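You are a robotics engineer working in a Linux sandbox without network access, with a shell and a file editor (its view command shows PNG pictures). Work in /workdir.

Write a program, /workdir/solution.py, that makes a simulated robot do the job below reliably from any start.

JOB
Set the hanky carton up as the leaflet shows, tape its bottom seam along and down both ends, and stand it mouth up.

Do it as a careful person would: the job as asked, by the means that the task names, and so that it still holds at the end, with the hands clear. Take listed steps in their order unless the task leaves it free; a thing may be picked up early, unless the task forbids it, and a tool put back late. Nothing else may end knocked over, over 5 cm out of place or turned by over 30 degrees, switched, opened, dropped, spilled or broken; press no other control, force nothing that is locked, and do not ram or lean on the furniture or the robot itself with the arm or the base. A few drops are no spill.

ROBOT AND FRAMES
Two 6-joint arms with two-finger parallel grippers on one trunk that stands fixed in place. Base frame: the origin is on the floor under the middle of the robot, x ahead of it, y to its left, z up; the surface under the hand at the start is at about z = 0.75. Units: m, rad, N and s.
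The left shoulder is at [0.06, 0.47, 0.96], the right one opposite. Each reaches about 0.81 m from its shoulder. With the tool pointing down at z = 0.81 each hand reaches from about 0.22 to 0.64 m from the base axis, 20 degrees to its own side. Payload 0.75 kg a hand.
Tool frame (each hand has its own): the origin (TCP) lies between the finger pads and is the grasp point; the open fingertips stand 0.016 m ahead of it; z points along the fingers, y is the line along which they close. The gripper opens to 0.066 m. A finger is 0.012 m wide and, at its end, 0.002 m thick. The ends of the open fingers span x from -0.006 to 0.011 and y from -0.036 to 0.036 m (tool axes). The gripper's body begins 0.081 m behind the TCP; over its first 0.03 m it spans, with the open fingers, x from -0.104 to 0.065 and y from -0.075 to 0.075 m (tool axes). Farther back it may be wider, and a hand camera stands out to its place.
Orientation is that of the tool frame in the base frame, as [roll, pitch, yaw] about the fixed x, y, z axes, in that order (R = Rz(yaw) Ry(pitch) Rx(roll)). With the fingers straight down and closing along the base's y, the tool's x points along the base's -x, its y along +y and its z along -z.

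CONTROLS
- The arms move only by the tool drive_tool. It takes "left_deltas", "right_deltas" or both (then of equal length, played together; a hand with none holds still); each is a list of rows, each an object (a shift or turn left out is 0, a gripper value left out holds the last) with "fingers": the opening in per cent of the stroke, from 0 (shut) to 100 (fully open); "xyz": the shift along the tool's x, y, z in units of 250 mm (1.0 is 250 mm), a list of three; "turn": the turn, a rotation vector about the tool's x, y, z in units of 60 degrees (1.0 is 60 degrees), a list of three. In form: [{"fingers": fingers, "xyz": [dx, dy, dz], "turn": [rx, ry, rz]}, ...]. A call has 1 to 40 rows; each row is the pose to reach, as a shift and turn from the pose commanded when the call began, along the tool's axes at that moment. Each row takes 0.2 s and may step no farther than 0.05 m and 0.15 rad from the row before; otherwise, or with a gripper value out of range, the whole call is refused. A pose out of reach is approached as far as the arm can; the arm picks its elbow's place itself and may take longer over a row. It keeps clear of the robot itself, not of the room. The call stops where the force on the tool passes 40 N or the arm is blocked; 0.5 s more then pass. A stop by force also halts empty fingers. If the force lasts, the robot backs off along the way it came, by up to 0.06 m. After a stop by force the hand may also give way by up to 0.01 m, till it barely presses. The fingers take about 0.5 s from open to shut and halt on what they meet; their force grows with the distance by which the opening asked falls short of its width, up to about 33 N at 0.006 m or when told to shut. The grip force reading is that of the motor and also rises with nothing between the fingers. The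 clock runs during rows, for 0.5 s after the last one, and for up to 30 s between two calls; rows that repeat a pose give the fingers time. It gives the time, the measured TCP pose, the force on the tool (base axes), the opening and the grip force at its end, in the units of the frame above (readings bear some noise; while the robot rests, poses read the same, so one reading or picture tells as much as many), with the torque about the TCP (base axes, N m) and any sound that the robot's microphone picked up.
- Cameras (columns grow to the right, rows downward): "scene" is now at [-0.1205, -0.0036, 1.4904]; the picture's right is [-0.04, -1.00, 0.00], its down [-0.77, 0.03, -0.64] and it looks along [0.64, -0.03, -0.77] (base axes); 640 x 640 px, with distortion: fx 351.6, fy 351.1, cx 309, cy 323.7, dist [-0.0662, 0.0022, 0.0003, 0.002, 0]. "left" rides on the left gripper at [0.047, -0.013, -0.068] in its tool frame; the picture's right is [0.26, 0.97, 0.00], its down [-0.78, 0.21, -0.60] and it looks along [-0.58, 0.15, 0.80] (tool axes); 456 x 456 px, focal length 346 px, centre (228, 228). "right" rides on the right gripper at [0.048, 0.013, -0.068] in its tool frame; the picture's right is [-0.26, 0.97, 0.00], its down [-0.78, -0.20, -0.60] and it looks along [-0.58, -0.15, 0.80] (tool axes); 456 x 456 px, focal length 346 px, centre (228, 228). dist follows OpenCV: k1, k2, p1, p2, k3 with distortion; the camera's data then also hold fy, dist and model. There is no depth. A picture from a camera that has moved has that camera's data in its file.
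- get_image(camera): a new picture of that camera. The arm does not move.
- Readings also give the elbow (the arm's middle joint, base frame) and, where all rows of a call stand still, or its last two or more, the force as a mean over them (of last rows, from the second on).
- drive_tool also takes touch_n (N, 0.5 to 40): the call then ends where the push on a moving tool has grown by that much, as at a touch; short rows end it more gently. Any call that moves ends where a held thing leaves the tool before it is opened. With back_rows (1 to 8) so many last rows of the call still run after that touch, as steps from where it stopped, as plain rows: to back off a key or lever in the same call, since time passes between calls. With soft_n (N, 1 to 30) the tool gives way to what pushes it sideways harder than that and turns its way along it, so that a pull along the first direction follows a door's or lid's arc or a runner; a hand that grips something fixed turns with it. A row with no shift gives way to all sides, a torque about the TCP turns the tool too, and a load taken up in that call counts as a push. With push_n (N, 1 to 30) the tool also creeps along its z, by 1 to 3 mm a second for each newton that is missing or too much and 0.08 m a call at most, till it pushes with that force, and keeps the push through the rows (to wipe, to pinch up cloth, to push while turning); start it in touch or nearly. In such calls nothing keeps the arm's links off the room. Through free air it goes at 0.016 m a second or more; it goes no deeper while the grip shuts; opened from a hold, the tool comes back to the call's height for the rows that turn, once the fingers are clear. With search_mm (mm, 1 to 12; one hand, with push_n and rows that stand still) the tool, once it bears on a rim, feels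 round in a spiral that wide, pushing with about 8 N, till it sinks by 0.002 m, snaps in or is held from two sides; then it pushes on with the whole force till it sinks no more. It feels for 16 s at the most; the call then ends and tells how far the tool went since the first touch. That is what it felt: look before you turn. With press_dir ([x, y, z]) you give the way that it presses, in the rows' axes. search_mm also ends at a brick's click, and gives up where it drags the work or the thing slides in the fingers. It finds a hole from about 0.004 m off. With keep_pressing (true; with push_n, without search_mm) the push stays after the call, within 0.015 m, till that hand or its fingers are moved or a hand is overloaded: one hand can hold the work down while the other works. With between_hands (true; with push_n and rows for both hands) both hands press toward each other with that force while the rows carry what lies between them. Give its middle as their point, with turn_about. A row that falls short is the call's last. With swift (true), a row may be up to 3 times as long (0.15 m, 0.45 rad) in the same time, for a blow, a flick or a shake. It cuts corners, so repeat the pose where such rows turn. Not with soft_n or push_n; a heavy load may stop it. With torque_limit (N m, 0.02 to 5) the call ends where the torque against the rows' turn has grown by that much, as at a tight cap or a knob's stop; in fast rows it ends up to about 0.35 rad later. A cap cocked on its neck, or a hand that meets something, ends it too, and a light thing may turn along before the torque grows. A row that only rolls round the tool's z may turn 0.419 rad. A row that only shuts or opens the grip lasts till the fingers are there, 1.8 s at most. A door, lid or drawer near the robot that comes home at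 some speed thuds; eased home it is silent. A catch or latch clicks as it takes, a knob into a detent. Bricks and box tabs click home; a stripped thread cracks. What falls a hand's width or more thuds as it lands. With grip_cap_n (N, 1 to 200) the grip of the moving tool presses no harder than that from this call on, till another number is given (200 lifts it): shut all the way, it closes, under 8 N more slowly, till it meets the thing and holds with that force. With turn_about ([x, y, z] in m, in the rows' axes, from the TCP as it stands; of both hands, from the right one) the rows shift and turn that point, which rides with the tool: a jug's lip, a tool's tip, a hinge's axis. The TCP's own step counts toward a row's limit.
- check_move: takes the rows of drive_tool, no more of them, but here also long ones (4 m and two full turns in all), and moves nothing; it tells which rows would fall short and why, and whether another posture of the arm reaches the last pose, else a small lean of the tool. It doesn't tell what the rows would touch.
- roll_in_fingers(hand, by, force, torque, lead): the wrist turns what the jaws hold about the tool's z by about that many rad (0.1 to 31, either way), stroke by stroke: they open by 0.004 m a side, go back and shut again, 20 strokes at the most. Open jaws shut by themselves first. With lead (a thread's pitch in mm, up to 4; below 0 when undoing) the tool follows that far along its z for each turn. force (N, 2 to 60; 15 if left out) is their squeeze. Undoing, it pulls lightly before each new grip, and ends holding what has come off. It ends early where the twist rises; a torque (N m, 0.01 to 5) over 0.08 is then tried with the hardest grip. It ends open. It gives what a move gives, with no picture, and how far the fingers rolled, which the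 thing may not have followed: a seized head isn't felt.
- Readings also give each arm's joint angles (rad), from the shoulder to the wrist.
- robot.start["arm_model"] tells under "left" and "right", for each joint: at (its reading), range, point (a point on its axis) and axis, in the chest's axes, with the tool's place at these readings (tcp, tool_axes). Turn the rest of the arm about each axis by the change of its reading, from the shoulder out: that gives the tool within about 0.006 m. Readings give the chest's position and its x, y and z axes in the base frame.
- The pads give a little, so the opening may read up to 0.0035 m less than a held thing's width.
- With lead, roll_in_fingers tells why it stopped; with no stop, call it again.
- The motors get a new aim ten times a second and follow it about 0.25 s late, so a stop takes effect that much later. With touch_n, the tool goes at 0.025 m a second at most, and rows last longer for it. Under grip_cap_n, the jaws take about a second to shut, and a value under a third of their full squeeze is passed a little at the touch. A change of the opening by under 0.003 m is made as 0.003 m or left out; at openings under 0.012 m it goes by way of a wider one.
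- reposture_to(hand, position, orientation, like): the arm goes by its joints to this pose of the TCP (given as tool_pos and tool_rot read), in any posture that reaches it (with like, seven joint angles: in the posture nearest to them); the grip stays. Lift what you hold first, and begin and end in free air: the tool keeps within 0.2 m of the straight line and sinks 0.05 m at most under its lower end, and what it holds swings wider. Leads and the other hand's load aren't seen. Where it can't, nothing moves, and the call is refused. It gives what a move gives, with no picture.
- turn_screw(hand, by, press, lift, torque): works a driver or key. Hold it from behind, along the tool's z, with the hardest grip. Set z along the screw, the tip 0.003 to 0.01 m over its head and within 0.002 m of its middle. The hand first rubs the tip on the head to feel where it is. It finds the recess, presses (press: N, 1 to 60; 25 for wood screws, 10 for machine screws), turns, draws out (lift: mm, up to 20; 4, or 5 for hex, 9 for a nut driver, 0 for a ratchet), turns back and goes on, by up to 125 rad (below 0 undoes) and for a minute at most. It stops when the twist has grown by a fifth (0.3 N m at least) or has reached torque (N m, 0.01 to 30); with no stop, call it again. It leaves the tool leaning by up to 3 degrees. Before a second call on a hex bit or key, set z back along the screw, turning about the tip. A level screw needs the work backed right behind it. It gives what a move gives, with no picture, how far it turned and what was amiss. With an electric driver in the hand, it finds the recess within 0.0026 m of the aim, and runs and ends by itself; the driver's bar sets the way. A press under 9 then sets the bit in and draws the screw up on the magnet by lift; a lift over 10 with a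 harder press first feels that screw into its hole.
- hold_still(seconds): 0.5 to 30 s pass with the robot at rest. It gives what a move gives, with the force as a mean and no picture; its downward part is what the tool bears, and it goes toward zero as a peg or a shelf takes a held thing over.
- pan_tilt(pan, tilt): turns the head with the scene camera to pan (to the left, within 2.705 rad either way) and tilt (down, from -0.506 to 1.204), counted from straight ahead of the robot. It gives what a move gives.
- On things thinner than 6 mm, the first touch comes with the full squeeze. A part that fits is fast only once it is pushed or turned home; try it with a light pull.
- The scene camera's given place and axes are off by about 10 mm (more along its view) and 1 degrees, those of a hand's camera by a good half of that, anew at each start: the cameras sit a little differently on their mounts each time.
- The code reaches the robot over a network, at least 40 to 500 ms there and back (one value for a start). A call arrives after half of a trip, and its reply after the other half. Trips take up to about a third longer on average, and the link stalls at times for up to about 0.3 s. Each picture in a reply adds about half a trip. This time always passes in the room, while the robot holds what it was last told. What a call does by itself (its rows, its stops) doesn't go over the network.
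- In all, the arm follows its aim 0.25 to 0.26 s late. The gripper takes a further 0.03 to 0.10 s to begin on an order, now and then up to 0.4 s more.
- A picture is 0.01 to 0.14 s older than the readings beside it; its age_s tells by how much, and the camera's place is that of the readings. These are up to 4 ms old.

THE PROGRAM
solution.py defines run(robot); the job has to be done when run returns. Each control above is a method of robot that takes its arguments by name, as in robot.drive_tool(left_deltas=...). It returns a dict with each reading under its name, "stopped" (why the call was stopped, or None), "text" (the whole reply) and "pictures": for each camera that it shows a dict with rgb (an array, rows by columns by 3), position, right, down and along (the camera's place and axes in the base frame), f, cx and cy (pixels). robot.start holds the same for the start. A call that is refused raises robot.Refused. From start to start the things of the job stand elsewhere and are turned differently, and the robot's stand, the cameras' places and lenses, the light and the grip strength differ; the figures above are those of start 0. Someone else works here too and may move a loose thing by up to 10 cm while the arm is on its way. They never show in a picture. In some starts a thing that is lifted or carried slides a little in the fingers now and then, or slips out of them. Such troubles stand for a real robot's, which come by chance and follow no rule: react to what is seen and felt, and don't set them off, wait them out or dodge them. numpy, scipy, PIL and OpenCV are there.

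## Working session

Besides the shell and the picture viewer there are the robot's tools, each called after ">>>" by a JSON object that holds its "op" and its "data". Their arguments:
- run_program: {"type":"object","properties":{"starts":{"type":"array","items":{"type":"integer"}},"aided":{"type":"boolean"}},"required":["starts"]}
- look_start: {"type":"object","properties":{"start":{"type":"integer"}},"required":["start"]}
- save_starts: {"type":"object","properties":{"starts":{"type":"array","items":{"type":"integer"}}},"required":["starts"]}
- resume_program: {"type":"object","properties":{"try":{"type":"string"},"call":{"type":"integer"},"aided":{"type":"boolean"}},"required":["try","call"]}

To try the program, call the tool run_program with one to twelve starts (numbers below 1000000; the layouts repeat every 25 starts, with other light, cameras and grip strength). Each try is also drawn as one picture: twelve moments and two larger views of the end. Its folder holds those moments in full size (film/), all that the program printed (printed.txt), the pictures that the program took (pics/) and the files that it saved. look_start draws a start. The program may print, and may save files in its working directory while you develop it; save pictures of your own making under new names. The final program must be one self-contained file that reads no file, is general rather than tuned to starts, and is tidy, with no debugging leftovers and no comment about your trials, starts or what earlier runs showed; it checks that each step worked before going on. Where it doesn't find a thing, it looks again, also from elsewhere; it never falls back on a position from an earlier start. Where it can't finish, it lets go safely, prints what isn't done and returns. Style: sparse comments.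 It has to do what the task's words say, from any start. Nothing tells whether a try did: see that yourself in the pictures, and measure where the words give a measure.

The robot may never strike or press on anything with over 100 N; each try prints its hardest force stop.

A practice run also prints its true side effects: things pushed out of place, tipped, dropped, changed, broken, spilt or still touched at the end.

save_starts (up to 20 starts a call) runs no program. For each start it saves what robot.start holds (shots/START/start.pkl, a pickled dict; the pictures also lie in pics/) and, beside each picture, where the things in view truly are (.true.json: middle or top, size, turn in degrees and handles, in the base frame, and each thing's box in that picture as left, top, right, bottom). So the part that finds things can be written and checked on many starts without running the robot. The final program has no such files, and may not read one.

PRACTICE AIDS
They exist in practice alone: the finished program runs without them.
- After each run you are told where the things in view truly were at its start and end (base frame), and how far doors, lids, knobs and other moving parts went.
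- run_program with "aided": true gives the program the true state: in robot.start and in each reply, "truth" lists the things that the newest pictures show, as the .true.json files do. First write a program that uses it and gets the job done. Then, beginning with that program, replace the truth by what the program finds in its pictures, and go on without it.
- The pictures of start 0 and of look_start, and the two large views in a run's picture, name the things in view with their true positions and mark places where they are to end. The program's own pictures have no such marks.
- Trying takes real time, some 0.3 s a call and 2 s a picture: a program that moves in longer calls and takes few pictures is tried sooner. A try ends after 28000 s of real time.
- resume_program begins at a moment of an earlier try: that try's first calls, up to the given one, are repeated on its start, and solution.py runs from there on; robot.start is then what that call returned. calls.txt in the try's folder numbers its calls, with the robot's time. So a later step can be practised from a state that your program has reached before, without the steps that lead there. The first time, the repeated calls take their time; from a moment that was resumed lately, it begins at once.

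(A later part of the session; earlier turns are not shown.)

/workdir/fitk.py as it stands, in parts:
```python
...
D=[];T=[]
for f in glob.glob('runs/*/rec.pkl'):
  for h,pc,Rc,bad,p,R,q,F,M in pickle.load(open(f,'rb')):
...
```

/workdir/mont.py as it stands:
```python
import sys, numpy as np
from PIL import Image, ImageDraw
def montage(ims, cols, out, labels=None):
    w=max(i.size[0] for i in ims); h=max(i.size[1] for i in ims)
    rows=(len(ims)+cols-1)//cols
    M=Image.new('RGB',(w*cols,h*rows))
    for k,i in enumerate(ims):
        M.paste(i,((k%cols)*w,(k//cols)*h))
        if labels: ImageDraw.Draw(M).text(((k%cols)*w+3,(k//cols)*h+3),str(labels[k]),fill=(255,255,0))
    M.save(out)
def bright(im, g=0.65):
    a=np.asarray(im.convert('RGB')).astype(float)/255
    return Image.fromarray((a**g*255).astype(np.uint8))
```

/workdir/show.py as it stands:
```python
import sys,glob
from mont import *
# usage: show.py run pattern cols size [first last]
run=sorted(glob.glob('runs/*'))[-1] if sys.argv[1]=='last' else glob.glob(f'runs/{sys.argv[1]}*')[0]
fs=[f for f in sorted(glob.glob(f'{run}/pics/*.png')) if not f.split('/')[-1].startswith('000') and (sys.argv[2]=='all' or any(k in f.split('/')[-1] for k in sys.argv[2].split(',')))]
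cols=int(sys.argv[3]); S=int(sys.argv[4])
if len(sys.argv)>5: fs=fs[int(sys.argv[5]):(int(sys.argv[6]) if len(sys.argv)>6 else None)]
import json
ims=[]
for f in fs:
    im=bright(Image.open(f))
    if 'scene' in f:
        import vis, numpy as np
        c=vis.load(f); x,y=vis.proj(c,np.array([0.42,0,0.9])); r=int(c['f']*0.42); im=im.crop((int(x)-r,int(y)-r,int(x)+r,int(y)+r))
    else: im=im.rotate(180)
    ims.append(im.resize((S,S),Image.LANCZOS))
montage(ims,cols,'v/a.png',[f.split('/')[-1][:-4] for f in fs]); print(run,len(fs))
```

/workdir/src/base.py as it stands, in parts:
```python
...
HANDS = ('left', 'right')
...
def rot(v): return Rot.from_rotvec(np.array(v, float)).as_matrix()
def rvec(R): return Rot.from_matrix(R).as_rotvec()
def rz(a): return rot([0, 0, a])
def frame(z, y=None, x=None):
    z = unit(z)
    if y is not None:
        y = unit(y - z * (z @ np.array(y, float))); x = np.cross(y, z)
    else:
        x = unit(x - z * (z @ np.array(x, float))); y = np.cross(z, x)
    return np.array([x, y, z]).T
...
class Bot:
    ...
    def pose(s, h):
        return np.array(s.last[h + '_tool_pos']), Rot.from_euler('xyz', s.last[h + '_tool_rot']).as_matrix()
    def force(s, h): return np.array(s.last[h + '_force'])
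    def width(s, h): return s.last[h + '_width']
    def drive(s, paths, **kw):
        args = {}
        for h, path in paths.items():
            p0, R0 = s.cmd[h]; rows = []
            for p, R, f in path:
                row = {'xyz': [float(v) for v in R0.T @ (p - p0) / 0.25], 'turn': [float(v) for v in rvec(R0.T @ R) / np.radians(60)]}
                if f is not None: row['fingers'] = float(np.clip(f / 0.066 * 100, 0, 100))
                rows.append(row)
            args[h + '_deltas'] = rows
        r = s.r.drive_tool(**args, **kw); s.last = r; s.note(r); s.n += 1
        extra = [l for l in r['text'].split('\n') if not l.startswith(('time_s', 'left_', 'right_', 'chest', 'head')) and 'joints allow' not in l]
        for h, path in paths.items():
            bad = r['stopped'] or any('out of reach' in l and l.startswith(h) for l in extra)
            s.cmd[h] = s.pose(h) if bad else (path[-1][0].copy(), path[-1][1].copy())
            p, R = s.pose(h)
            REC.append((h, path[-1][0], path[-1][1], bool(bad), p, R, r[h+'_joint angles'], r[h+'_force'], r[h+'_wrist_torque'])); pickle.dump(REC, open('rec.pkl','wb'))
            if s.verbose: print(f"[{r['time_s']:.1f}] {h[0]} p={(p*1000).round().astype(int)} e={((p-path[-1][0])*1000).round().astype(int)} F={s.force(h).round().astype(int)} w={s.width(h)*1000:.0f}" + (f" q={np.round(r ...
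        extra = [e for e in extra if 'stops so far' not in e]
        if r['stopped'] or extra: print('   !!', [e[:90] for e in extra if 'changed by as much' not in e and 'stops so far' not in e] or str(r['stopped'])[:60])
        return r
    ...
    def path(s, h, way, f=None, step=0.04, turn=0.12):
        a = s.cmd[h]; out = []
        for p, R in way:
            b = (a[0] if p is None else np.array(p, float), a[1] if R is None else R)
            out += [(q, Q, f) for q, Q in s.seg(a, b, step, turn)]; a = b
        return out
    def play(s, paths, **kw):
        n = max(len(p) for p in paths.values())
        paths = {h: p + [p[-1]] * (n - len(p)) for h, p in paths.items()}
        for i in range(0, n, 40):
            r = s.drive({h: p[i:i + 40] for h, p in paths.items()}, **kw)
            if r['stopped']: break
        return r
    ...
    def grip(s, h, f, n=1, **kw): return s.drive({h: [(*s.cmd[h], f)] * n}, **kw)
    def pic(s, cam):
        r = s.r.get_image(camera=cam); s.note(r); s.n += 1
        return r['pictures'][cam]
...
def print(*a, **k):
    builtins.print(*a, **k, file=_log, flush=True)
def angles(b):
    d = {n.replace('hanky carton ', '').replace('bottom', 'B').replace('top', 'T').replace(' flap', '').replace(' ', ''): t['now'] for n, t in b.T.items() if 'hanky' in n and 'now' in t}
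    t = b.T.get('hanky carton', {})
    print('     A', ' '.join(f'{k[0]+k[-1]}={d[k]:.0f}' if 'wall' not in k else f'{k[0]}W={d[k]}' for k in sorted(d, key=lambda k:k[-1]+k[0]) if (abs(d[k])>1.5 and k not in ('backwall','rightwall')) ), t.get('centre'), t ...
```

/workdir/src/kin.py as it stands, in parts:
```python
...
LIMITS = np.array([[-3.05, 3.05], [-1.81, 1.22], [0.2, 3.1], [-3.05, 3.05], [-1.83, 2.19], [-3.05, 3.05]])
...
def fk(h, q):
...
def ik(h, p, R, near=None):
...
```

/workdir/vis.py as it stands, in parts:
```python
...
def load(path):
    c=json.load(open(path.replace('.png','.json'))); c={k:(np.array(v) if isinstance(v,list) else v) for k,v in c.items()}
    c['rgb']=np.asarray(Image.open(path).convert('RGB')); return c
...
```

>>> {"op": "resume_program", "data": {"try": "011_start6", "call": 33, "aided": true}}

```text
start 6: the program ran to its end; ended at 69 s after 21 calls; force stops 1, the hardest at 40 N; side effects: hanky carton back bottom is still touched; hanky carton front top is still touched; hanky carton right bottom is still touched; picture: runs/015_start6/film.png
truly, at the start (base frame, m): hanky carton middle [0.466, 0.077, 0.751], turned -97.0 degrees; hanky carton left bottom flap middle [0.384, 0.123, 0.757], turned to 0.0 degrees (shut 90.0, open 0.0); hanky carton back bottom flap middle [0.359, -0.05, 0.76], turned to 0.0 degrees (shut 90.0, open 0.0); hanky carton front bottom flap middle [0.377, 0.089, 0.751], turned to 0.0 degrees (shut 90.0, open 0.0); hanky carton left wall middle [0.471, 0.112, 0.757], turned to 2.0 degrees (shut 90.0, open 0.0); hanky carton back wall middle [0.449, -0.062, 0.76], turned to 178.0 degrees (shut 90.0, open 0.0); hanky carton left top flap middle [0.557, 0.101, 0.757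], turned to 0.0 degrees (shut 90.0, open 0.0); hanky carton back top flap middle [0.538, -0.073, 0.76], turned to 0.0 degrees (shut 90.0, open 0.0); blue tape gun middle [0.466, -0.352, 0.779], turned 8.0 degrees; marker pen middle [0.605, 0.375, 0.759], turned 7.0 degrees; new tape roll middle [0.605, 0.465, 0.774], turned -90.0 degrees
truly, at the end (base frame, m): hanky carton middle [0.223, -0.152, 0.94], turned -131.0 degrees; hanky carton back bottom flap middle [0.332, -0.216, 1.062], turned to -11.3 degrees (shut 90.0, open 0.0); hanky carton back wall middle [0.342, -0.226, 0.973], turned to 80.9 degrees (shut 90.0, open 0.0); hanky carton right bottom flap middle [0.205, -0.246, 1.039], turned to 20.2 degrees (shut 90.0, open 0.0); hanky carton left bottom flap middle [0.337, -0.096, 1.041], turned to 1.3 degrees (shut 90.0, open 0.0); hanky carton front bottom flap middle [0.205, -0.136, 1.027], turned to -5.6 degrees (shut 90.0, open 0.0); hanky carton left wall middle [0.353, -0.109, 0.956], turned to 99.1 degrees (shut 90.0, open 0.0); hanky carton back top flap middle [0.358, -0.24, 0.885], turned to -0.8 degrees (shut 90.0, open 0.0); hanky carton left top flap middle [0.368, -0.121, 0.871], turned to -1.2 degrees (shut 90.0, open 0.0); hanky carton front top flap middle [0.239, -0.166, 0.852], turned to -0.4 degrees (shut 90.0, open 0.0); blue tape gun middle [0.466, -0.352, 0.779], turned 8.0 degrees; marker pen middle [0.605, 0.375, 0.759], turned 7.0 degrees; carton leaflet middle [0.796, 0.104, 0.883], turned -73.0 degrees
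truly, parts that move: hanky carton left bottom flap turns from 90 (shut) to 0 (open) degrees: 0 at the start, 0 to 11.8 on the way, 1.3 at the end; hanky carton back bottom flap turns from 90 (shut) to 0 (open) degrees: 0 at the start, -11.8 to 0 on the way, -11.3 at the end; hanky carton front bottom flap turns from 90 (shut) to 0 (open) degrees: 0 at the start, -17.7 to 0 on the way, -5.6 at the end; hanky carton left wall turns from 90 (shut) to 0 (open) degrees: 2 at the start, 2 to 135 on the way, 99.1 at the end; hanky carton back wall turns from 90 (shut) to 0 (open) degrees: 178 at the start, 45 to 178 on the way, 80.9 at the end; hanky carton left top flap turns from 90 (shut) to 0 (open) degrees: 0 at the start, -1.4 to 0 on the way, -1.2 at the end; hanky carton back top flap turns from 90 (shut) to 0 (open) degrees: 0 at the start, -1.5 to 4.9 on the way, -0.8 at the end; flat cup carton first short base flap turns from 90 (shut) to 0 (open) degrees: 0.1 at the start, 0.1 to 0.1 on the way, 0.1 at the end
```

```bash
cd /workdir && cat runs/015_start6/log.txt | cut -c1-220 && python3 show.py last all 4 380 1
```

```text
[46.1] l p=[471 138 852] e=[-3  0  4] F=[-3  1  2] w=66 q=[ 0.3   0.92  0.    1.59  1.72  1.45 -2.52]
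[46.1] r p=[ 444 -149  855] e=[1 1 8] F=[-2  1  2] w=66 q=[ 0.32  0.81  0.    1.9   1.96  1.41 -2.76]
[47.3] l p=[493 128 850] e=[24 35  2] F=[-3 14  1] w=66 q=[ 0.31  0.94  0.    1.54  1.78  1.39 -2.5 ]
[47.3] r p=[ 467 -131  854] e=[ 19 -25   7] F=[ -5 -13   1] w=66 q=[ 0.36  0.84  0.    1.82  2.04  1.35 -2.73]
     A lB=5 lW=124.9 [0.473, -0.059, 0.765] -97.0 0 [0.482, 0.021, 0.882]
[48.6] l p=[484 110 953] e=[15 16 -9] F=[ 6  3 -3] w=66 q=[ 0.35  0.7   0.    1.58  1.75  1.35 -2.29]
[48.6] r p=[ 455 -112  960] e=[ 7 -7 -2] F=[ 2 -2 -3] w=66 q=[ 0.4   0.55  0.    1.87  1.98  1.25 -2.5 ]
     A lW=135.0 [0.402, -0.044, 0.862] -115.0 39 [0.491, 0.002, 0.962]
[52.0] l p=[447 103 957] e=[ 2  3 -8] F=[ 4  0 -4] w=66 q=[ 0.41  0.59  0.    1.8   1.87  1.29 -0.85]
[52.0] r p=[ 449 -107  973] e=[ 4 -7  8] F=[-3 -3  1] w=66 q=[ 0.4   0.55  0.    1.81  1.88  1.29 -0.86]
     A lB=2 lW=134.8 [0.338, -0.059, 0.971] -113.0 88 [0.467, -0.014, 0.933]
[53.5] l p=[443 102 872] e=[-2  2  2] F=[-3  0  3] w=66 q=[ 0.41  0.8   0.    1.77  1.92  1.35 -1.04]
[53.5] r p=[446 -99 878] e=[1 1 8] F=[-2 -1  3] w=66 q=[ 0.42  0.8   0.    1.76  1.93  1.35 -1.04]
     A lW=97.5 [0.294, -0.039, 0.875] -105.0 90 [0.436, -0.059, 0.875]
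[54.5] l p=[445 162 864] e=[ 0  2 -6] F=[ 3  0 -4] w=66 q=[ 0.27  0.79  0.    1.85  1.81  1.44 -1.08]
[54.5] r p=[ 448 -160  869] e=[ 3  0 -1] F=[ 3  1 -4] w=66 q=[ 0.28  0.79  0.    1.84  1.82  1.44 -1.08]
     A lW=97.5 [0.294, -0.039, 0.875] -105.0 90 [0.436, -0.059, 0.875]
[58.9] l p=[396  85 983] e=[-4  3  1] F=[-3  2  0] w=30 q=[ 0.52  0.39  0.    1.62  1.16  1.14 -1.86]
[58.9] r p=[ 328 -183  987] e=[-2 -3  5] F=[-2 -1  0] w=30 q=[ 0.49 -0.15  0.    2.38  1.54  0.69 -2.02]
[60.0] l p=[397  53 979] e=[ 8 12  0] F=[-2  7  1] w=30 q=[ 0.6   0.43  0.    1.53  1.06  1.06 -1.71]
[60.0] r p=[ 340 -146  984] e=[-1 -7  5] F=[-4 -5  0] w=30 q=[ 0.61 -0.07  0.    2.24  1.38  0.57 -1.79]
     A bB=-6 fB=-2 lB=10 rB=13 lW=109.4 [0.219, -0.044, 0.872] -115.0 88 [0.361, -0.059, 0.876]
[61.2] l p=[402  39 965] e=[18 18  1] F=[-4 11  2] w=30 q=[ 0.7   0.48  0.    1.36  0.7   1.06 -1.38]
[61.2] r p=[ 352 -129  973] e=[  5 -10   8] F=[-2 -7  3] w=30 q=[ 0.71  0.02  0.    2.03  0.71  0.57 -1.1 ]
     A bB=-7 fB=-6 lB=12 rB=20 fT=-5 lW=113.6 [0.223, -0.058, 0.872] -118.0 88 [0.366, -0.07, 0.875]
[62.2] l p=[406  33 953] e=[25 22 12] F=[-4 15  8] w=30 q=[ 0.75  0.53  0.    1.25  0.48  1.11 -1.22]
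[62.2] r p=[ 361 -120  958] e=[ 12 -11  17] F=[ 0 -8 12] w=29 q=[ 0.75  0.1   0.    1.9   0.41  0.66 -0.8 ]
     A bB=-6 fB=-13 lB=6 rB=33 bT=5 fT=-11 lW=114.5 [0.229, -0.065, 0.872] -119.0 89 [0.371, -0.076, 0.875]
[63.7] l p=[393  55 979] e=[ 1  1 -9] F=[ 5 -4  1] w=30 q=[ 0.68  0.43  0.    1.39  0.69  1.12 -1.4 ]
[63.7] r p=[ 336 -154  989] e=[-1 -2  0] F=[3 2 0] w=30 q=[ 0.67 -0.08  0.    2.07  0.66  0.66 -1.08]
     A bB=-12 fB=-4 rB=28 lW=102.6 [0.22, -0.089, 0.869] -107.0 73 [0.355, -0.104, 0.912]
[65.2] l p=[405  26 949] e=[23 10 32] F=[ 0  9 21] w=31 q=[ 0.81  0.58  0.    1.15  0.32  1.18 -1.05]
[65.2] r p=[ 361 -116  949] e=[13 -2 32] F=[ 4 -1 20] w=29 q=[ 0.8   0.17  0.    1.8   0.23  0.78 -0.61]
     A bB=-4 fB=-18 lB=4 rB=38 lW=116.7 [0.226, -0.071, 0.875] -120.0 90 [0.369, -0.081, 0.875]
[66.4] l p=[408  34 924] e=[23  7 22] F=[ 5 -5  0] w=30 q=[ 0.82  0.63  0.    1.11  0.22  1.22 -1.  ]
[66.4] r p=[ 360 -121  938] e=[16  4 36] F=[2 2 5] w=30 q=[ 0.81  0.21  0.    1.75  0.16  0.87 -0.57]
   !! ['stopped in row 2 (right hand): the force on the tool passed its limit at 40 N (the reading']
     A bB=-5 fB=-17 rB=37 lW=115.7 [0.232, -0.067, 0.874] -123.0 89 [0.373, -0.087, 0.878]
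[68.7] l p=[ 414  130 1048] e=[1 0 1] F=[ 5 -3  1] w=30 q=[ 0.57  0.32  0.    1.28  0.51  1.39 -1.32]
[68.7] r p=[ 314 -227 1045] e=[-3  1 -2] F=[4 2 0] w=30 q=[ 0.57 -0.28  0.    2.01  0.4   1.04 -0.87]
     A bB=-11 fB=-6 rB=20 lW=99.3 [0.223, -0.152, 0.94] -131.0 77 [0.342, -0.226, 0.973]
runs/015_start6 7
```

View /workdir/v/a.png

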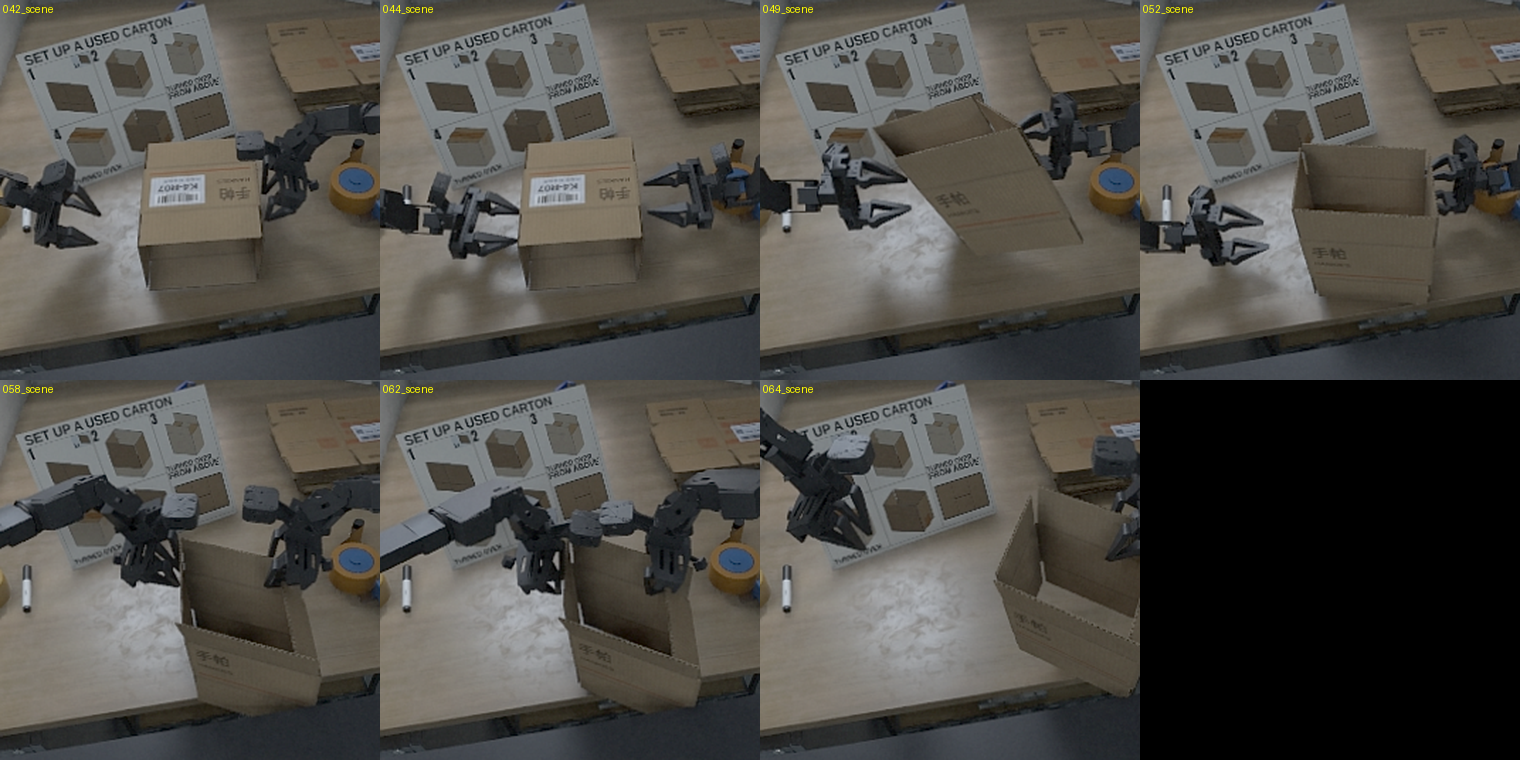

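```bash
cd /workdir && cat > src/srv.py <<'EOF'
SIDE={'left':-1,'right':1}
def track(b,way,f=None,gain=0.7,cap=0.04,passes=0,tol=0.002,step=0.04,**kw):
    if not hasattr(b,'off'): b.off={h:np.zeros(3) for h in HANDS}
    P={}
    for h,w in way.items():
        P[h]=b.path(h,[(p+b.off[h],R) for p,R in w],f,step)
    n=max(len(p) for p in P.values())
    r=b.play(P,**kw)
    for k in range(passes+1):
        err={h:w[-1][0]-b.pose(h)[0] for h,w in way.items()}
        for h,e in err.items():
            o=b.off[h]+gain*e; b.off[h]=o*min(1,cap/max(np.linalg.norm(o),1e-9))
        if k==passes or r['stopped'] or max(np.linalg.norm(e) for e in err.values())<tol: break
        r=b.play({h:b.path(h,[(w[-1][0]+b.off[h],w[-1][1])],f) for h,w in way.items()})
    print(f"[{r['time_s']:.1f}]",*[f"{h[0]} p={(b.pose(h)[0]*1000).round().astype(int)} e={(-e*1000).round().astype(int)} F={b.force(h).round().astype(int)} w={b.width(h)*1000:.0f}" for h,e in err.items()])
    return r
def free(b,way,f=None,**kw):
    if not hasattr(b,'off'): b.off={h:np.zeros(3) for h in HANDS}
    for h in way: b.off[h]=np.zeros(3)
    r=track(b,way,f,**kw)
    if not kw.get('passes'):
        for h in way: b.off[h]=np.zeros(3)
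    return r
def box(b):
    t=b.T['hanky carton']; u=rz(np.radians(t['yaw']))[:,0]
    return (np.array(t['centre'])+b.T['hanky carton back wall']['centre'])/2,u,np.cross(Z,u)
EOF
cat > src/e12.py <<'EOF'
def run(robot):
    b=Bot(robot); b.verbose=False
    b.pic('scene')
    C,u,v=box(b)
    ps=np.radians(35); z=v*np.cos(ps)+u*np.sin(ps); R=frame(z,x=-u)
    P=np.array(b.T['hanky carton back wall']['centre'])-0.105*v-0.035*u
    free(b,{'left':[(b.cmd['left'][0]+0.06*Z-0.04*u,b.cmd['left'][1]),(P-0.07*z-0.08*u+0.03*Z,R),(P-0.07*z,R)],'right':[(b.cmd['right'][0]+0.08*u+0.1*Z,b.cmd['right'][1])]},0.05,passes=1)
    b.pic('left')
    track(b,{'left':[(P,R)]},passes=2); b.pic('left'); b.pic('scene')
    b.grip('left',0); angles(b)
    track(b,{'left':[(P+0.05*Z,R)]}); angles(b)
    D=np.array([0.42,0,0.875]); Y=rz(np.radians(-80)-np.arctan2(u[1],u[0])); way=[]
    for a in (15,30,45,60,75,90):
        Q=rot(rvec(Y)*a/90)@rot(-u*np.radians(a)); c=C+(D-C)*a/90; c[2]=0.75+0.07*np.cos(np.radians(a))+0.125*np.sin(np.radians(a))+0.03
        way.append((c+Q@(P-C),Q@R))
    track(b,{'left':way},passes=1); angles(b); b.pic('scene')
    p,R=way[-1]
    track(b,{'left':[(p-0.03*Z,R)]},step=0.01); angles(b)
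    b.grip('left',0.04); angles(b)
    free(b,{'left':[(p-0.06*R[:,2],R)]}); b.pic('scene'); angles(b)
    C,u,v=box(b)
    H=lambda s: C+s*0.105*u+0.052*Z
    def tool(s,a,e,r=0.055):
        a=np.radians(a); e=np.radians(e); R=frame(-s*u*np.cos(e)-Z*np.sin(e),x=s*u*np.sin(e)-Z*np.cos(e))
        return H(s)+r*(Z*np.cos(a)-s*u*np.sin(a))-0.016*R[:,2],R
    both=lambda fn:{h:fn(SIDE[h]) for h in HANDS}
    free(b,both(lambda s:[(H(s)+s*0.07*u+0.12*Z,tool(s,0,30)[1]),tool(s,-20,30)]),0.06,passes=2); b.pic('scene'); angles(b)
    for a,e in ((0,30),(15,30),(30,35),(45,40),(60,45),(75,50),(90,55)):
        track(b,both(lambda s:[tool(s,a,e)])); angles(b)
    b.pic('scene')
    free(b,both(lambda s:[tool(s,60,50),tool(s,10,50)])); b.pic('scene'); angles(b)
EOF
./mk.sh src/base.py src/srv.py src/e12.py; cat mk.sh
```

```text
#!/bin/bash
cd /workdir; cat "$@" > solution.py; python3 -m py_compile solution.py
```

>>> {"op": "resume_program", "data": {"try": "011_start6", "call": 33, "aided": true}}

```text
start 6: the program ran to its end; ended at 70 s after 32 calls; force stops 0; side effects: none; picture: runs/016_start6/film.png
truly, at the start (base frame, m): hanky carton middle [0.466, 0.077, 0.751], turned -97.0 degrees; hanky carton left bottom flap middle [0.384, 0.123, 0.757], turned to 0.0 degrees (shut 90.0, open 0.0); hanky carton back bottom flap middle [0.359, -0.05, 0.76], turned to 0.0 degrees (shut 90.0, open 0.0); hanky carton front bottom flap middle [0.377, 0.089, 0.751], turned to 0.0 degrees (shut 90.0, open 0.0); hanky carton left wall middle [0.471, 0.112, 0.757], turned to 2.0 degrees (shut 90.0, open 0.0); hanky carton back wall middle [0.449, -0.062, 0.76], turned to 178.0 degrees (shut 90.0, open 0.0); hanky carton left top flap middle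 [0.557, 0.101, 0.757], turned to 0.0 degrees (shut 90.0, open 0.0); hanky carton back top flap middle [0.538, -0.073, 0.76], turned to 0.0 degrees (shut 90.0, open 0.0); blue tape gun middle [0.466, -0.352, 0.779], turned 8.0 degrees; marker pen middle [0.605, 0.375, 0.759], turned 7.0 degrees; new tape roll middle [0.605, 0.465, 0.774], turned -90.0 degrees
truly, at the end (base frame, m): hanky carton middle [0.471, 0.049, 0.751], turned -100.0 degrees; hanky carton back wall middle [0.458, -0.026, 0.872], turned to 122.9 degrees (shut 90.0, open 0.0); hanky carton left wall middle [0.483, 0.117, 0.813], turned to 57.1 degrees (shut 90.0, open 0.0); hanky carton right wall middle [0.447, -0.093, 0.811], turned to 57.1 degrees (shut 90.0, open 0.0); hanky carton back top flap middle [0.548, -0.041, 0.873], turned to -1.1 degrees (shut 90.0, open 0.0); hanky carton left bottom flap middle [0.397, 0.131, 0.813], turned to 1.1 degrees (shut 90.0, open 0.0); hanky carton back bottom flap middle [0.369, -0.011, 0.872], turned to 0.0 degrees (shut 90.0, open 0.0); hanky carton left top flap middle [0.568, 0.103, 0.813], turned to -1.3 degrees (shut 90.0, open 0.0); hanky carton right bottom flap middle [0.361, -0.079, 0.811], turned to -0.0 degrees (shut 90.0, open 0.0); hanky carton front bottom flap middle [0.382, 0.064, 0.752], turned to 0.1 degrees (shut 90.0, open 0.0); blue tape gun middle [0.466, -0.352, 0.779], turned 8.0 degrees; carton leaflet middle [0.796, 0.104, 0.883], turned -73.0 degrees; marker pen middle [0.605, 0.375, 0.759], turned 7.0 degrees; new tape roll middle [0.605, 0.465, 0.774], turned -90.0 degrees
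truly, parts that move: hanky carton left bottom flap turns from 90 (shut) to 0 (open) degrees: 0 at the start, 0 to 1.1 on the way, 1.1 at the end; hanky carton back bottom flap turns from 90 (shut) to 0 (open) degrees: 0 at the start, 0 to 0 on the way, 0 at the end; hanky carton front bottom flap turns from 90 (shut) to 0 (open) degrees: 0 at the start, 0 to 0.1 on the way, 0.1 at the end; hanky carton left wall turns from 90 (shut) to 0 (open) degrees: 2 at the start, 2 to 85.2 on the way, 57.1 at the end; hanky carton back wall turns from 90 (shut) to 0 (open) degrees: 178 at the start, 94.8 to 178 on the way, 122.9 at the end; hanky carton left top flap turns from 90 (shut) to 0 (open) degrees: 0 at the start, -1.3 to 0 on the way, -1.3 at the end; hanky carton back top flap turns from 90 (shut) to 0 (open) degrees: 0 at the start, -1.1 to 0 on the way, -1.1 at the end; hanky carton right wall turns from 90 (shut) to 0 (open) degrees: 85.2 at the start, 43.3 to 85.2 on the way, 57.1 at the end
```

```bash
cd /workdir && cat runs/016_start6/log.txt | cut -c1-220 && python3 show.py last all 4 380 2
```

```text
   !! ['left hand out of reach, approached as far as the arm can: row 8 (row 8: joint 6 at its end']
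   !! ['left hand out of reach, approached as far as the arm can: row 1 (row 1: joint 6 at its end']
[45.7] l p=[420 213 907] e=[115 133  13] F=[ 3 -1 -2] w=50 r p=[ 430 -212  952] e=[0 0 1] F=[4 2 0] w=50
   !! ['left hand out of reach, approached as far as the arm can: row 1 (row 1: joint 6 at its end']
   !! ['left hand out of reach, approached as far as the arm can: row 1 (row 1: joint 6 at its end']
   !! ['left hand out of reach, approached as far as the arm can: row 1 (row 1: joint 6 at its end']
[48.5] l p=[415 208 907] e=[ 58 174  13] F=[ 0  1 -1] w=50
     A lW=85.2 [0.459, 0.0, 0.751] -96.0 0 [0.458, -0.012, 0.894]
   !! ['left hand out of reach, approached as far as the arm can: row 1 (row 1: joint 6 at its end']
[50.8] l p=[415 205 908] e=[ 57 171 -36] F=[ 1  0 -2] w=0
     A lW=85.2 [0.459, 0.0, 0.751] -96.0 0 [0.458, -0.012, 0.894]
   !! ['left hand out of reach, approached as far as the arm can: row 1 (row 1: joint 6 at its end']
[53.8] l p=[ 494    5 1037] e=[  8 -36  27] F=[-5  4 -4] w=0
     A lW=85.2 [0.459, 0.0, 0.751] -96.0 0 [0.458, -0.012, 0.894]
[55.9] l p=[489  28 975] e=[  3 -13  -4] F=[ 6 -5  1] w=0
     A lW=85.2 [0.459, 0.0, 0.751] -96.0 0 [0.458, -0.012, 0.894]
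     A lW=85.2 [0.459, 0.0, 0.751] -96.0 0 [0.458, -0.012, 0.894]
[58.3] l p=[ 481   70 1052] e=[ 1 -4 -7] F=[ 2 -2 -1] w=40
     A lW=85.2 [0.459, 0.0, 0.751] -96.0 0 [0.458, -0.012, 0.894]
[62.2] l p=[473 130 936] e=[ 0 -1  2] F=[1 0 2] w=60 r p=[ 444 -143  934] e=[0 0 0] F=[-2  0  1] w=60
     A lW=85.2 [0.459, 0.0, 0.751] -96.0 0 [0.458, -0.012, 0.894]
[63.2] l p=[468 114 933] e=[-3  2 -4] F=[-3  1  1] w=60 r p=[ 442 -123  936] e=[-4  1 -1] F=[-3 -1  0] w=60
     A lW=85.2 [0.459, 0.0, 0.751] -96.0 0 [0.458, -0.012, 0.894]
[64.1] l p=[470  99 935] e=[ 0  1 -1] F=[-3  2  1] w=60 r p=[ 448 -110  936] e=[1 0 1] F=[-3 -2  1] w=60
     A lW=85.2 [0.459, 0.0, 0.751] -96.0 0 [0.458, -0.012, 0.894]
[64.9] l p=[468  83 931] e=[ 0 -1  0] F=[-4  2  1] w=60 r p=[448 -95 932] e=[-1  1  1] F=[-3 -2  0] w=60
     A lW=85.2 [0.459, 0.0, 0.751] -96.0 0 [0.458, -0.012, 0.894]
[65.8] l p=[467  72 924] e=[0 0 1] F=[-4  2  1] w=60 r p=[450 -84 923] e=[ 0  0 -1] F=[-3 -2  1] w=60
     A lW=73.7 [0.459, 0.0, 0.751] -96.0 0 [0.455, -0.039, 0.889]
[66.6] l p=[464  57 918] e=[-2 -5  5] F=[-5  1  3] w=60 r p=[452 -74 913] e=[1 0 0] F=[-3 -2 -1] w=60
     A lW=67.7 [0.46, 0.0, 0.751] -96.0 0 [0.454, -0.053, 0.884]
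[67.6] l p=[463  51 905] e=[-2 -5  4] F=[-3  0  3] w=60 r p=[455 -68 902] e=[ 3 -1  1] F=[-4 -2  1] w=60
     A lW=56.9 [0.462, 0.017, 0.751] -97.0 0 [0.452, -0.058, 0.872]
[68.4] l p=[469  57 883] e=[ 4  4 -5] F=[-5  2  1] w=60 r p=[453 -64 887] e=[1 0 0] F=[-3 -3  0] w=60
     A lW=43.5 [0.472, 0.047, 0.752] -100.0 0 [0.455, -0.053, 0.851]
[70.1] l p=[473  97 942] e=[ 3 -2  1] F=[ 5 -3 -1] w=60 r p=[ 448 -112  941] e=[ 1 -1  0] F=[ 4  2 -1] w=60
     A lW=57.1 [0.471, 0.049, 0.751] -100.0 0 [0.458, -0.026, 0.872]
runs/016_start6 8
```

View /workdir/v/a.png

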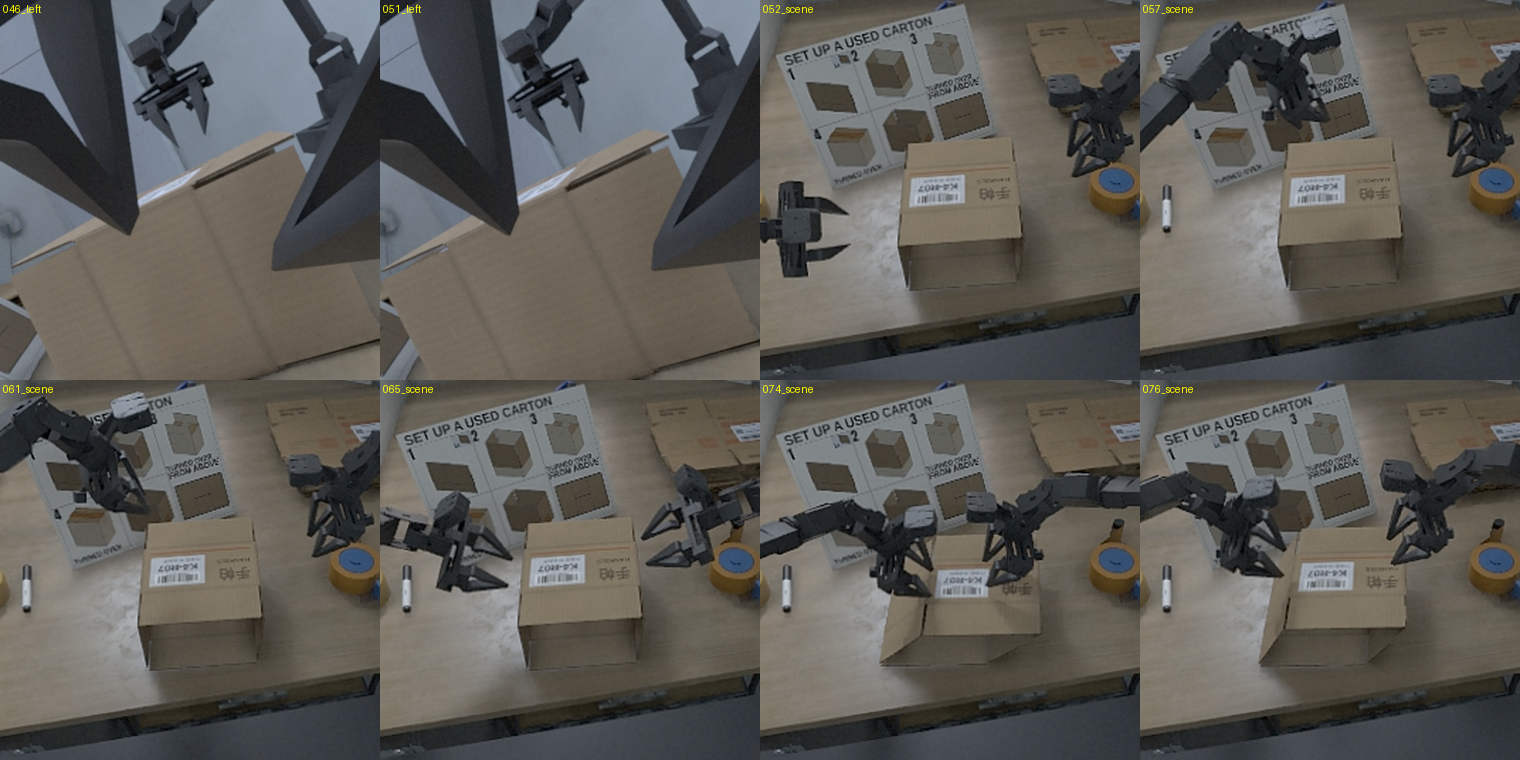

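```bash
cd /workdir && cat > mock.py <<'EOF'
import numpy as np, sys, pickle, json, os, glob
from scipy.spatial.transform import Rotation as Rot
K={'np':np}; exec(open('/workdir/src/kin.py').read(),K); fk,ik,LIM=K['fk'],K['ik'],K['LIMITS']
class Refused(Exception): pass
class Mock:
    Refused=Refused
    def __init__(s,q,truth=None,script=None):
        s.q={h:np.array(v,float) for h,v in q.items()}; s.w={h:0.066 for h in q}; s.t=0; s.truth=truth or []; s.n=0
        s.cmd={h:fk(h,s.q[h])[:2] for h in q}; s.start=s.reply(); s.script=script; s.trace=[]
    def reply(s):
        r={'time_s':s.t,'stopped':None,'text':'','truth':s.truth,'pictures':{c:None for c in ('scene','left','right')}}
        for h in s.q:
            p,R=s.cmd[h]; r[h+'_tool_pos']=list(p); r[h+'_tool_rot']=list(Rot.from_matrix(R).as_euler('xyz')); r[h+'_force']=[0,0,0]; r[h+'_wrist_torque']=[0,0,0]
            r[h+'_width']=s.w[h]; r[h+'_joint angles']=list(np.insert(s.q[h],2,0)); r[h+'_gripper_force']=0
        return r
    def drive_tool(s,left_deltas=None,right_deltas=None,**kw):
        s.n+=1
        for h,rows in (('left',left_deltas),('right',right_deltas)):
            if not rows: continue
            p0,R0=s.cmd[h]; bad=[]; last=(p0,R0); worst=1
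            for i,row in enumerate(rows):
                p=p0+R0@np.array(row.get('xyz',[0,0,0]))*0.25; R=R0@Rot.from_rotvec(np.array(row.get('turn',[0,0,0]))*np.pi/3).as_matrix()
                if np.linalg.norm(p-last[0])>0.05 or Rot.from_matrix(R@last[1].T).magnitude()>0.15: bad.append(f'{i}:step')
                last=(p,R)
                q,m=ik(h,p,R,s.q[h])
                for j in (3,5): q[j]+=2*np.pi*np.round((s.q[h][j]-q[j])/(2*np.pi))
                if m<0.003: bad.append(f'{i}:reach{m*1000:.0f}')
                for j in range(6):
                    if not LIM[j,0]<q[j]<LIM[j,1]: bad.append(f'{i}:q{j}={q[j]:.2f}')
                if np.abs(q-s.q[h]).max()>0.6: bad.append(f'{i}:jump{np.abs(q-s.q[h]).max():.1f}')
                s.q[h]=q; worst=min(worst,m); s.trace.append((h,q.copy()))
                if 'fingers' in row: s.w[h]=row['fingers']*0.00066
            s.cmd[h]=last
            if bad or os.environ.get('V'): print(f'call {s.n} {h} p={last[0].round(3)} q={s.q[h].round(2)} margin={worst*1000:.0f}',bad[:2],bad[-1:] if len(bad)>2 else '')
        s.t+=0.5+0.2*len(left_deltas or right_deltas)
        if s.script: s.script(s)
        return s.reply()
    def get_image(s,camera): return s.reply()
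    def hold_still(s,seconds): return s.reply()
    def pan_tilt(s,**k): return s.reply()
def last_q(run):
    rec=pickle.load(open(glob.glob(f'/workdir/runs/{run}*')[0]+'/rec.pkl','rb')); q={}
    for r in rec: q[r[0]]=np.delete(r[6],2)
    return q
def dry(m):
    os.makedirs('/tmp/dry',exist_ok=True); os.chdir('/tmp/dry'); G={}; exec(open('/workdir/solution.py').read(),G); G['run'](m); return G
EOF
sed -i 's/R=frame(z,x=-u)/R=frame(z,x=u)/' src/e12.py && ./mk.sh src/base.py src/srv.py src/e12.py && cat > t.py <<'EOF'
from mock import *
T=lambda a,b,y:[{'name':'hanky carton','centre':a,'yaw':y},{'name':'hanky carton back wall','centre':b}]
def sc(s):
    if s.n==8: s.truth=T([0.351,-0.012,0.875],[0.489,0.012,0.875],-80)
dry(Mock(last_q('011'),T([0.459,0,0.751],[0.458,-0.012,0.894],-96),sc))
EOF
V=1 python3 t.py
```

```text
call 1 left p=[0.304 0.08  0.894] q=[ 1.22  0.54  2.37  0.52 -1.37 -4.83] margin=169 ['17:q3=3.11', '18:q5=-4.83'] ['22:q5=-4.83']
call 1 right p=[ 0.431 -0.212  0.951] q=[ 0.45  0.2   1.75  0.46  0.97 -1.19] margin=165 [] 
call 2 left p=[0.357 0.034 0.894] q=[ 1.12  0.61  2.13  0.44 -1.21 -4.88] margin=261 ['0:q5=-4.85', '1:q5=-4.88'] 
call 3 left p=[0.357 0.034 0.894] q=[ 1.12  0.61  2.13  0.44 -1.21 -4.88] margin=261 ['0:q5=-4.88'] 
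call 4 left p=[0.357 0.034 0.944] q=[ 1.12  0.46  2.15  0.46 -1.09 -4.94] margin=265 ['0:q5=-4.91', '1:q5=-4.94'] 
call 5 left p=[0.485 0.041 1.01 ] q=[ 0.66  0.58  1.01  0.44  1.12 -3.98] margin=49 ['0:q5=-4.95', '1:q5=-4.98'] ['17:q5=-3.98']
call 6 left p=[0.485 0.041 0.98 ] q=[ 0.66  0.59  1.1   0.46  1.03 -4.03] margin=53 ['0:q5=-4.00', '1:q5=-4.01'] ['2:q5=-4.03']
call 7 left p=[0.485 0.041 0.98 ] q=[ 0.66  0.59  1.1   0.46  1.03 -4.03] margin=60 ['0:q5=-4.03'] 
call 8 left p=[0.479 0.075 1.059] q=[ 0.61  0.47  1.02  0.44  1.22 -3.99] margin=51 ['0:q5=-4.02', '1:q5=-4.00'] ['2:q5=-3.99']
call 9 left p=[0.396 0.136 0.987] q=[ 0.49  0.12  2.03  1.39  0.77 -1.89] margin=52 ['0:q5=-3.89', '1:q5=-3.80'] ['9:q5=-3.11']
call 9 right p=[ 0.444 -0.136  0.987] q=[ 0.38  0.4   1.6   1.15  1.19 -1.87] margin=129 [] 
call 10 left p=[0.399 0.117 0.99 ] q=[ 0.53  0.15  1.98  1.38  0.74 -1.84] margin=224 [] 
call 10 right p=[ 0.441 -0.117  0.99 ] q=[ 0.42  0.41  1.57  1.15  1.17 -1.83] margin=138 [] 
call 11 left p=[0.402 0.103 0.988] q=[ 0.56  0.18  1.94  1.38  0.71 -1.83] margin=216 [] 
call 11 right p=[ 0.438 -0.103  0.988] q=[ 0.45  0.42  1.56  1.16  1.14 -1.82] margin=135 [] 
call 12 left p=[0.404 0.089 0.984] q=[ 0.61  0.21  1.86  1.19  0.68 -1.63] margin=197 [] 
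call 12 right p=[ 0.436 -0.089  0.984] q=[ 0.5   0.43  1.51  1.05  1.1  -1.71] margin=126 [] 
call 13 left p=[0.406 0.077 0.976] q=[ 0.65  0.25  1.78  1.    0.67 -1.43] margin=180 [] 
call 13 right p=[ 0.434 -0.077  0.976] q=[ 0.54  0.45  1.46  0.95  1.08 -1.61] margin=116 [] 
call 14 left p=[0.408 0.068 0.966] q=[ 0.68  0.29  1.7   0.83  0.68 -1.25] margin=164 [] 
call 14 right p=[ 0.432 -0.068  0.966] q=[ 0.59  0.47  1.41  0.84  1.06 -1.51] margin=108 [] 
call 15 left p=[0.409 0.061 0.953] q=[ 0.71  0.34  1.63  0.67  0.71 -1.1 ] margin=150 [] 
call 15 right p=[ 0.431 -0.061  0.953] q=[ 0.62  0.5   1.36  0.73  1.06 -1.42] margin=100 [] 
call 16 left p=[0.41  0.058 0.94 ] q=[ 0.74  0.38  1.58  0.54  0.76 -0.98] margin=138 [] 
call 16 right p=[ 0.43  -0.058  0.94 ] q=[ 0.65  0.53  1.33  0.62  1.07 -1.34] margin=94 [] 
call 17 left p=[0.402 0.104 0.993] q=[ 0.64  0.19  1.71  0.65  0.81 -1.11] margin=149 [] 
call 17 right p=[ 0.438 -0.104  0.993] q=[ 0.54  0.41  1.38  0.71  1.17 -1.43] margin=99 [] 
```

```bash
cd /workdir && cat >> src/kin.py <<'EOF'

def branches(h, p, R):
    q, m = ik(h, p, R)
    other = q.copy(); other[4] *= -1; other[[3, 5]] = (other[[3, 5]] + 2 * np.pi) % (2 * np.pi) - np.pi
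    return [s for s in (q, other) if np.all(s > LIMITS[:, 0] + 0.03) and np.all(s < LIMITS[:, 1] - 0.03)]

def swing_path(h, start, q, points, R, up=None):
    q = ik(h, *start, q)[0]
    ends = branches(h, points[-1], R) or [ik(h, points[-1], R, q)[0]]
    end = min(ends, key=lambda s: np.abs(s - q)[3:] @ [2.5, 1, 0.7] + (10 if up is not None and (s[4] > 0) != up else 0))
    line = np.array([start[0], *points]); s = np.r_[0, np.cumsum(np.linalg.norm(np.diff(line, axis=0), axis=1) + 1e-6)]
    fine = []; now = q.copy()
    for t in np.linspace(0, 1, 161)[1:]:
        p = np.array([np.interp(t * s[-1], s, c) for c in line.T]); now[3:] = q[3:] + t * (end - q)[3:]
        for _ in range(3):
            at, Q, J, _ = fk(h, now); J = J[:3, :3]
            now[:3] += J.T @ np.linalg.solve(J @ J.T + 1e-4 * np.eye(3), p - at)
        fine.append((*fk(h, now)[:2], now.copy()))
    out = []; last = (*start, q)
    for a, b in zip(fine, fine[1:]):
        if np.linalg.norm(b[0] - last[0]) > 0.042 or np.linalg.norm(rvec(b[1] @ last[1].T)) > 0.13 or np.abs(b[2] - last[2]).max() > 0.2:
            out.append(a[:2]); last = a
    return out + [(points[-1], R)]
EOF
cat >> src/srv.py <<'EOF'
def swing(b,way,f=None):
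    P={}
    for h,(pts,R,*up) in way.items():
        P[h]=[(p,Q,f) for p,Q in swing_path(h,b.cmd[h],np.delete(b.last[h+'_joint angles'],2),pts,R,*up)]
    b.play(P)
    if not hasattr(b,'off'): b.off={h:np.zeros(3) for h in HANDS}
    for h in way: b.off[h]=np.zeros(3)
    print(f"[{b.last['time_s']:.1f}] swing",*[f"{h[0]} p={(b.pose(h)[0]*1000).round().astype(int)} q={np.delete(b.last[h+'_joint angles'],2).round(2)}" for h in way])
EOF
python3 - <<'EOF'
s=open('/workdir/src/e12.py').read()
s=s.replace("R=frame(z,x=u)","R=frame(z,x=-u)")
i=s.index("    free(b,{'left':[(b.cmd"); j=s.index("    b.pic('left')")
s=s[:i]+"    swing(b,{'left':([b.cmd['left'][0]+0.08*Z-0.04*u,P-0.07*z-0.08*u+0.05*Z,P-0.07*z],R),'right':([b.cmd['right'][0]+0.08*u+0.1*Z],b.cmd['right'][1])},0.05)\n    track(b,{'left':[(P-0.06*z,R)]})\n"+s[j:]
open('/workdir/src/e12.py','w').write(s)
EOF
./mk.sh src/base.py src/kin.py src/srv.py src/e12.py; sed -i 's/s.n==8/s.n==9/' t.py; V=1 python3 t.py | head -14
```

```text
call 1 left p=[0.304 0.08  0.894] q=[ 1.22  0.54  2.37  0.52 -1.37 -1.69] margin=186 [] 
call 1 right p=[ 0.431 -0.212  0.951] q=[ 0.45  0.2   1.75  0.46  0.97 -1.19] margin=165 [] 
call 2 left p=[0.312 0.073 0.894] q=[ 1.21  0.55  2.33  0.51 -1.35 -1.69] margin=314 [] 
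call 3 left p=[0.357 0.034 0.894] q=[ 1.12  0.61  2.13  0.44 -1.21 -1.74] margin=261 [] 
call 4 left p=[0.357 0.034 0.894] q=[ 1.12  0.61  2.13  0.44 -1.21 -1.74] margin=261 [] 
call 5 left p=[0.357 0.034 0.944] q=[ 1.12  0.46  2.15  0.46 -1.09 -1.8 ] margin=265 [] 
call 6 left p=[0.485 0.041 1.01 ] q=[ 0.66  0.58  1.01  0.44  1.12 -0.84] margin=49 ['7:q5=-3.33', '8:q5=-3.63'] ['11:jump3.1']
call 7 left p=[0.485 0.041 0.98 ] q=[ 0.66  0.59  1.1   0.46  1.03 -0.89] margin=53 [] 
call 8 left p=[0.485 0.041 0.98 ] q=[ 0.66  0.59  1.1   0.46  1.03 -0.89] margin=60 [] 
call 9 left p=[0.479 0.075 1.059] q=[ 0.61  0.47  1.02  0.44  1.22 -0.84] margin=51 [] 
call 10 left p=[0.396 0.136 0.987] q=[ 0.49  0.12  2.03  1.39  0.77 -1.89] margin=97 [] 
call 10 right p=[ 0.444 -0.136  0.987] q=[ 0.38  0.4   1.6   1.15  1.19 -1.87] margin=129 [] 
call 11 left p=[0.399 0.117 0.99 ] q=[ 0.53  0.15  1.98  1.38  0.74 -1.84] margin=224 [] 
call 11 right p=[ 0.441 -0.117  0.99 ] q=[ 0.42  0.41  1.57  1.15  1.17 -1.83] margin=138 [] 
```

```bash
cd /workdir && python3 - <<'EOF'
s=open('/workdir/src/e12.py').read()
s=s.replace("    track(b,{'left':way},passes=1); angles(b)","    swing(b,{'left':([w[0]+0.02*Z for w in way],way[-1][1])}); track(b,{'left':way[-1:]},passes=1); angles(b)")
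open('/workdir/src/e12.py','w').write(s)
EOF
./mk.sh src/base.py src/kin.py src/srv.py src/e12.py; sed -i 's/s.n==9/s.n==10/' t.py; python3 t.py | head -14
```

```text
(no output)
```

>>> {"op": "resume_program", "data": {"try": "011_start6", "call": 33, "aided": true}}

```text
start 6: the program ran to its end; ended at 74 s after 32 calls; force stops 0; side effects: none; picture: runs/017_start6/film.png
truly, at the start (base frame, m): hanky carton middle [0.466, 0.077, 0.751], turned -97.0 degrees; hanky carton left bottom flap middle [0.384, 0.123, 0.757], turned to 0.0 degrees (shut 90.0, open 0.0); hanky carton back bottom flap middle [0.359, -0.05, 0.76], turned to 0.0 degrees (shut 90.0, open 0.0); hanky carton front bottom flap middle [0.377, 0.089, 0.751], turned to 0.0 degrees (shut 90.0, open 0.0); hanky carton left wall middle [0.471, 0.112, 0.757], turned to 2.0 degrees (shut 90.0, open 0.0); hanky carton back wall middle [0.449, -0.062, 0.76], turned to 178.0 degrees (shut 90.0, open 0.0); hanky carton left top flap middle [0.557, 0.101, 0.757], turned to 0.0 degrees (shut 90.0, open 0.0); hanky carton back top flap middle [0.538, -0.073, 0.76], turned to 0.0 degrees (shut 90.0, open 0.0); blue tape gun middle [0.466, -0.352, 0.779], turned 8.0 degrees; marker pen middle [0.605, 0.375, 0.759], turned 7.0 degrees; new tape roll middle [0.605, 0.465, 0.774], turned -90.0 degrees
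truly, at the end (base frame, m): hanky carton middle [0.47, -0.023, 0.875], turned -40.0 degrees; hanky carton front bottom flap middle [0.471, -0.022, 0.966], turned to 1.5 degrees (shut 90.0, open 0.0); hanky carton left bottom flap middle [0.453, 0.079, 0.962], turned to 1.4 degrees (shut 90.0, open 0.0); hanky carton left wall middle [0.453, 0.08, 0.875], turned to 67.1 degrees (shut 90.0, open 0.0); hanky carton right bottom flap middle [0.616, -0.061, 0.962], turned to -3.9 degrees (shut 90.0, open 0.0); hanky carton back bottom flap middle [0.59, 0.035, 0.964], turned to 16.9 degrees (shut 90.0, open 0.0); hanky carton left top flap middle [0.452, 0.08, 0.788], turned to -1.3 degrees (shut 90.0, open 0.0); hanky carton front top flap middle [0.47, -0.023, 0.785], turned to -0.1 degrees (shut 90.0, open 0.0); hanky carton right wall middle [0.615, -0.059, 0.875], turned to 67.1 degrees (shut 90.0, open 0.0); hanky carton back wall middle [0.597, 0.043, 0.875], turned to 112.9 degrees (shut 90.0, open 0.0); blue tape gun middle [0.466, -0.352, 0.779], turned 8.0 degrees; marker pen middle [0.605, 0.375, 0.759], turned 7.0 degrees; carton leaflet middle [0.796, 0.104, 0.883], turned -73.0 degrees; new tape roll middle [0.605, 0.465, 0.774], turned -90.0 degrees
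truly, parts that move: hanky carton left bottom flap turns from 90 (shut) to 0 (open) degrees: 0 at the start, -11.2 to 3.9 on the way, 1.4 at the end; hanky carton back bottom flap turns from 90 (shut) to 0 (open) degrees: 0 at the start, 0 to 52.5 on the way, 16.9 at the end; hanky carton front bottom flap turns from 90 (shut) to 0 (open) degrees: 0 at the start, -1.4 to 1.8 on the way, 1.5 at the end; hanky carton left wall turns from 90 (shut) to 0 (open) degrees: 2 at the start, 2 to 102.6 on the way, 67.1 at the end; hanky carton back wall turns from 90 (shut) to 0 (open) degrees: 178 at the start, 77.4 to 178 on the way, 112.9 at the end; hanky carton left top flap turns from 90 (shut) to 0 (open) degrees: 0 at the start, -1.3 to 0 on the way, -1.3 at the end; hanky carton back top flap turns from 90 (shut) to 0 (open) degrees: 0 at the start, -1.1 to 17.5 on the way, 4.6 at the end; hanky carton right wall turns from 90 (shut) to 0 (open) degrees: 85.2 at the start, 56.3 to 102.6 on the way, 67.1 at the end
```

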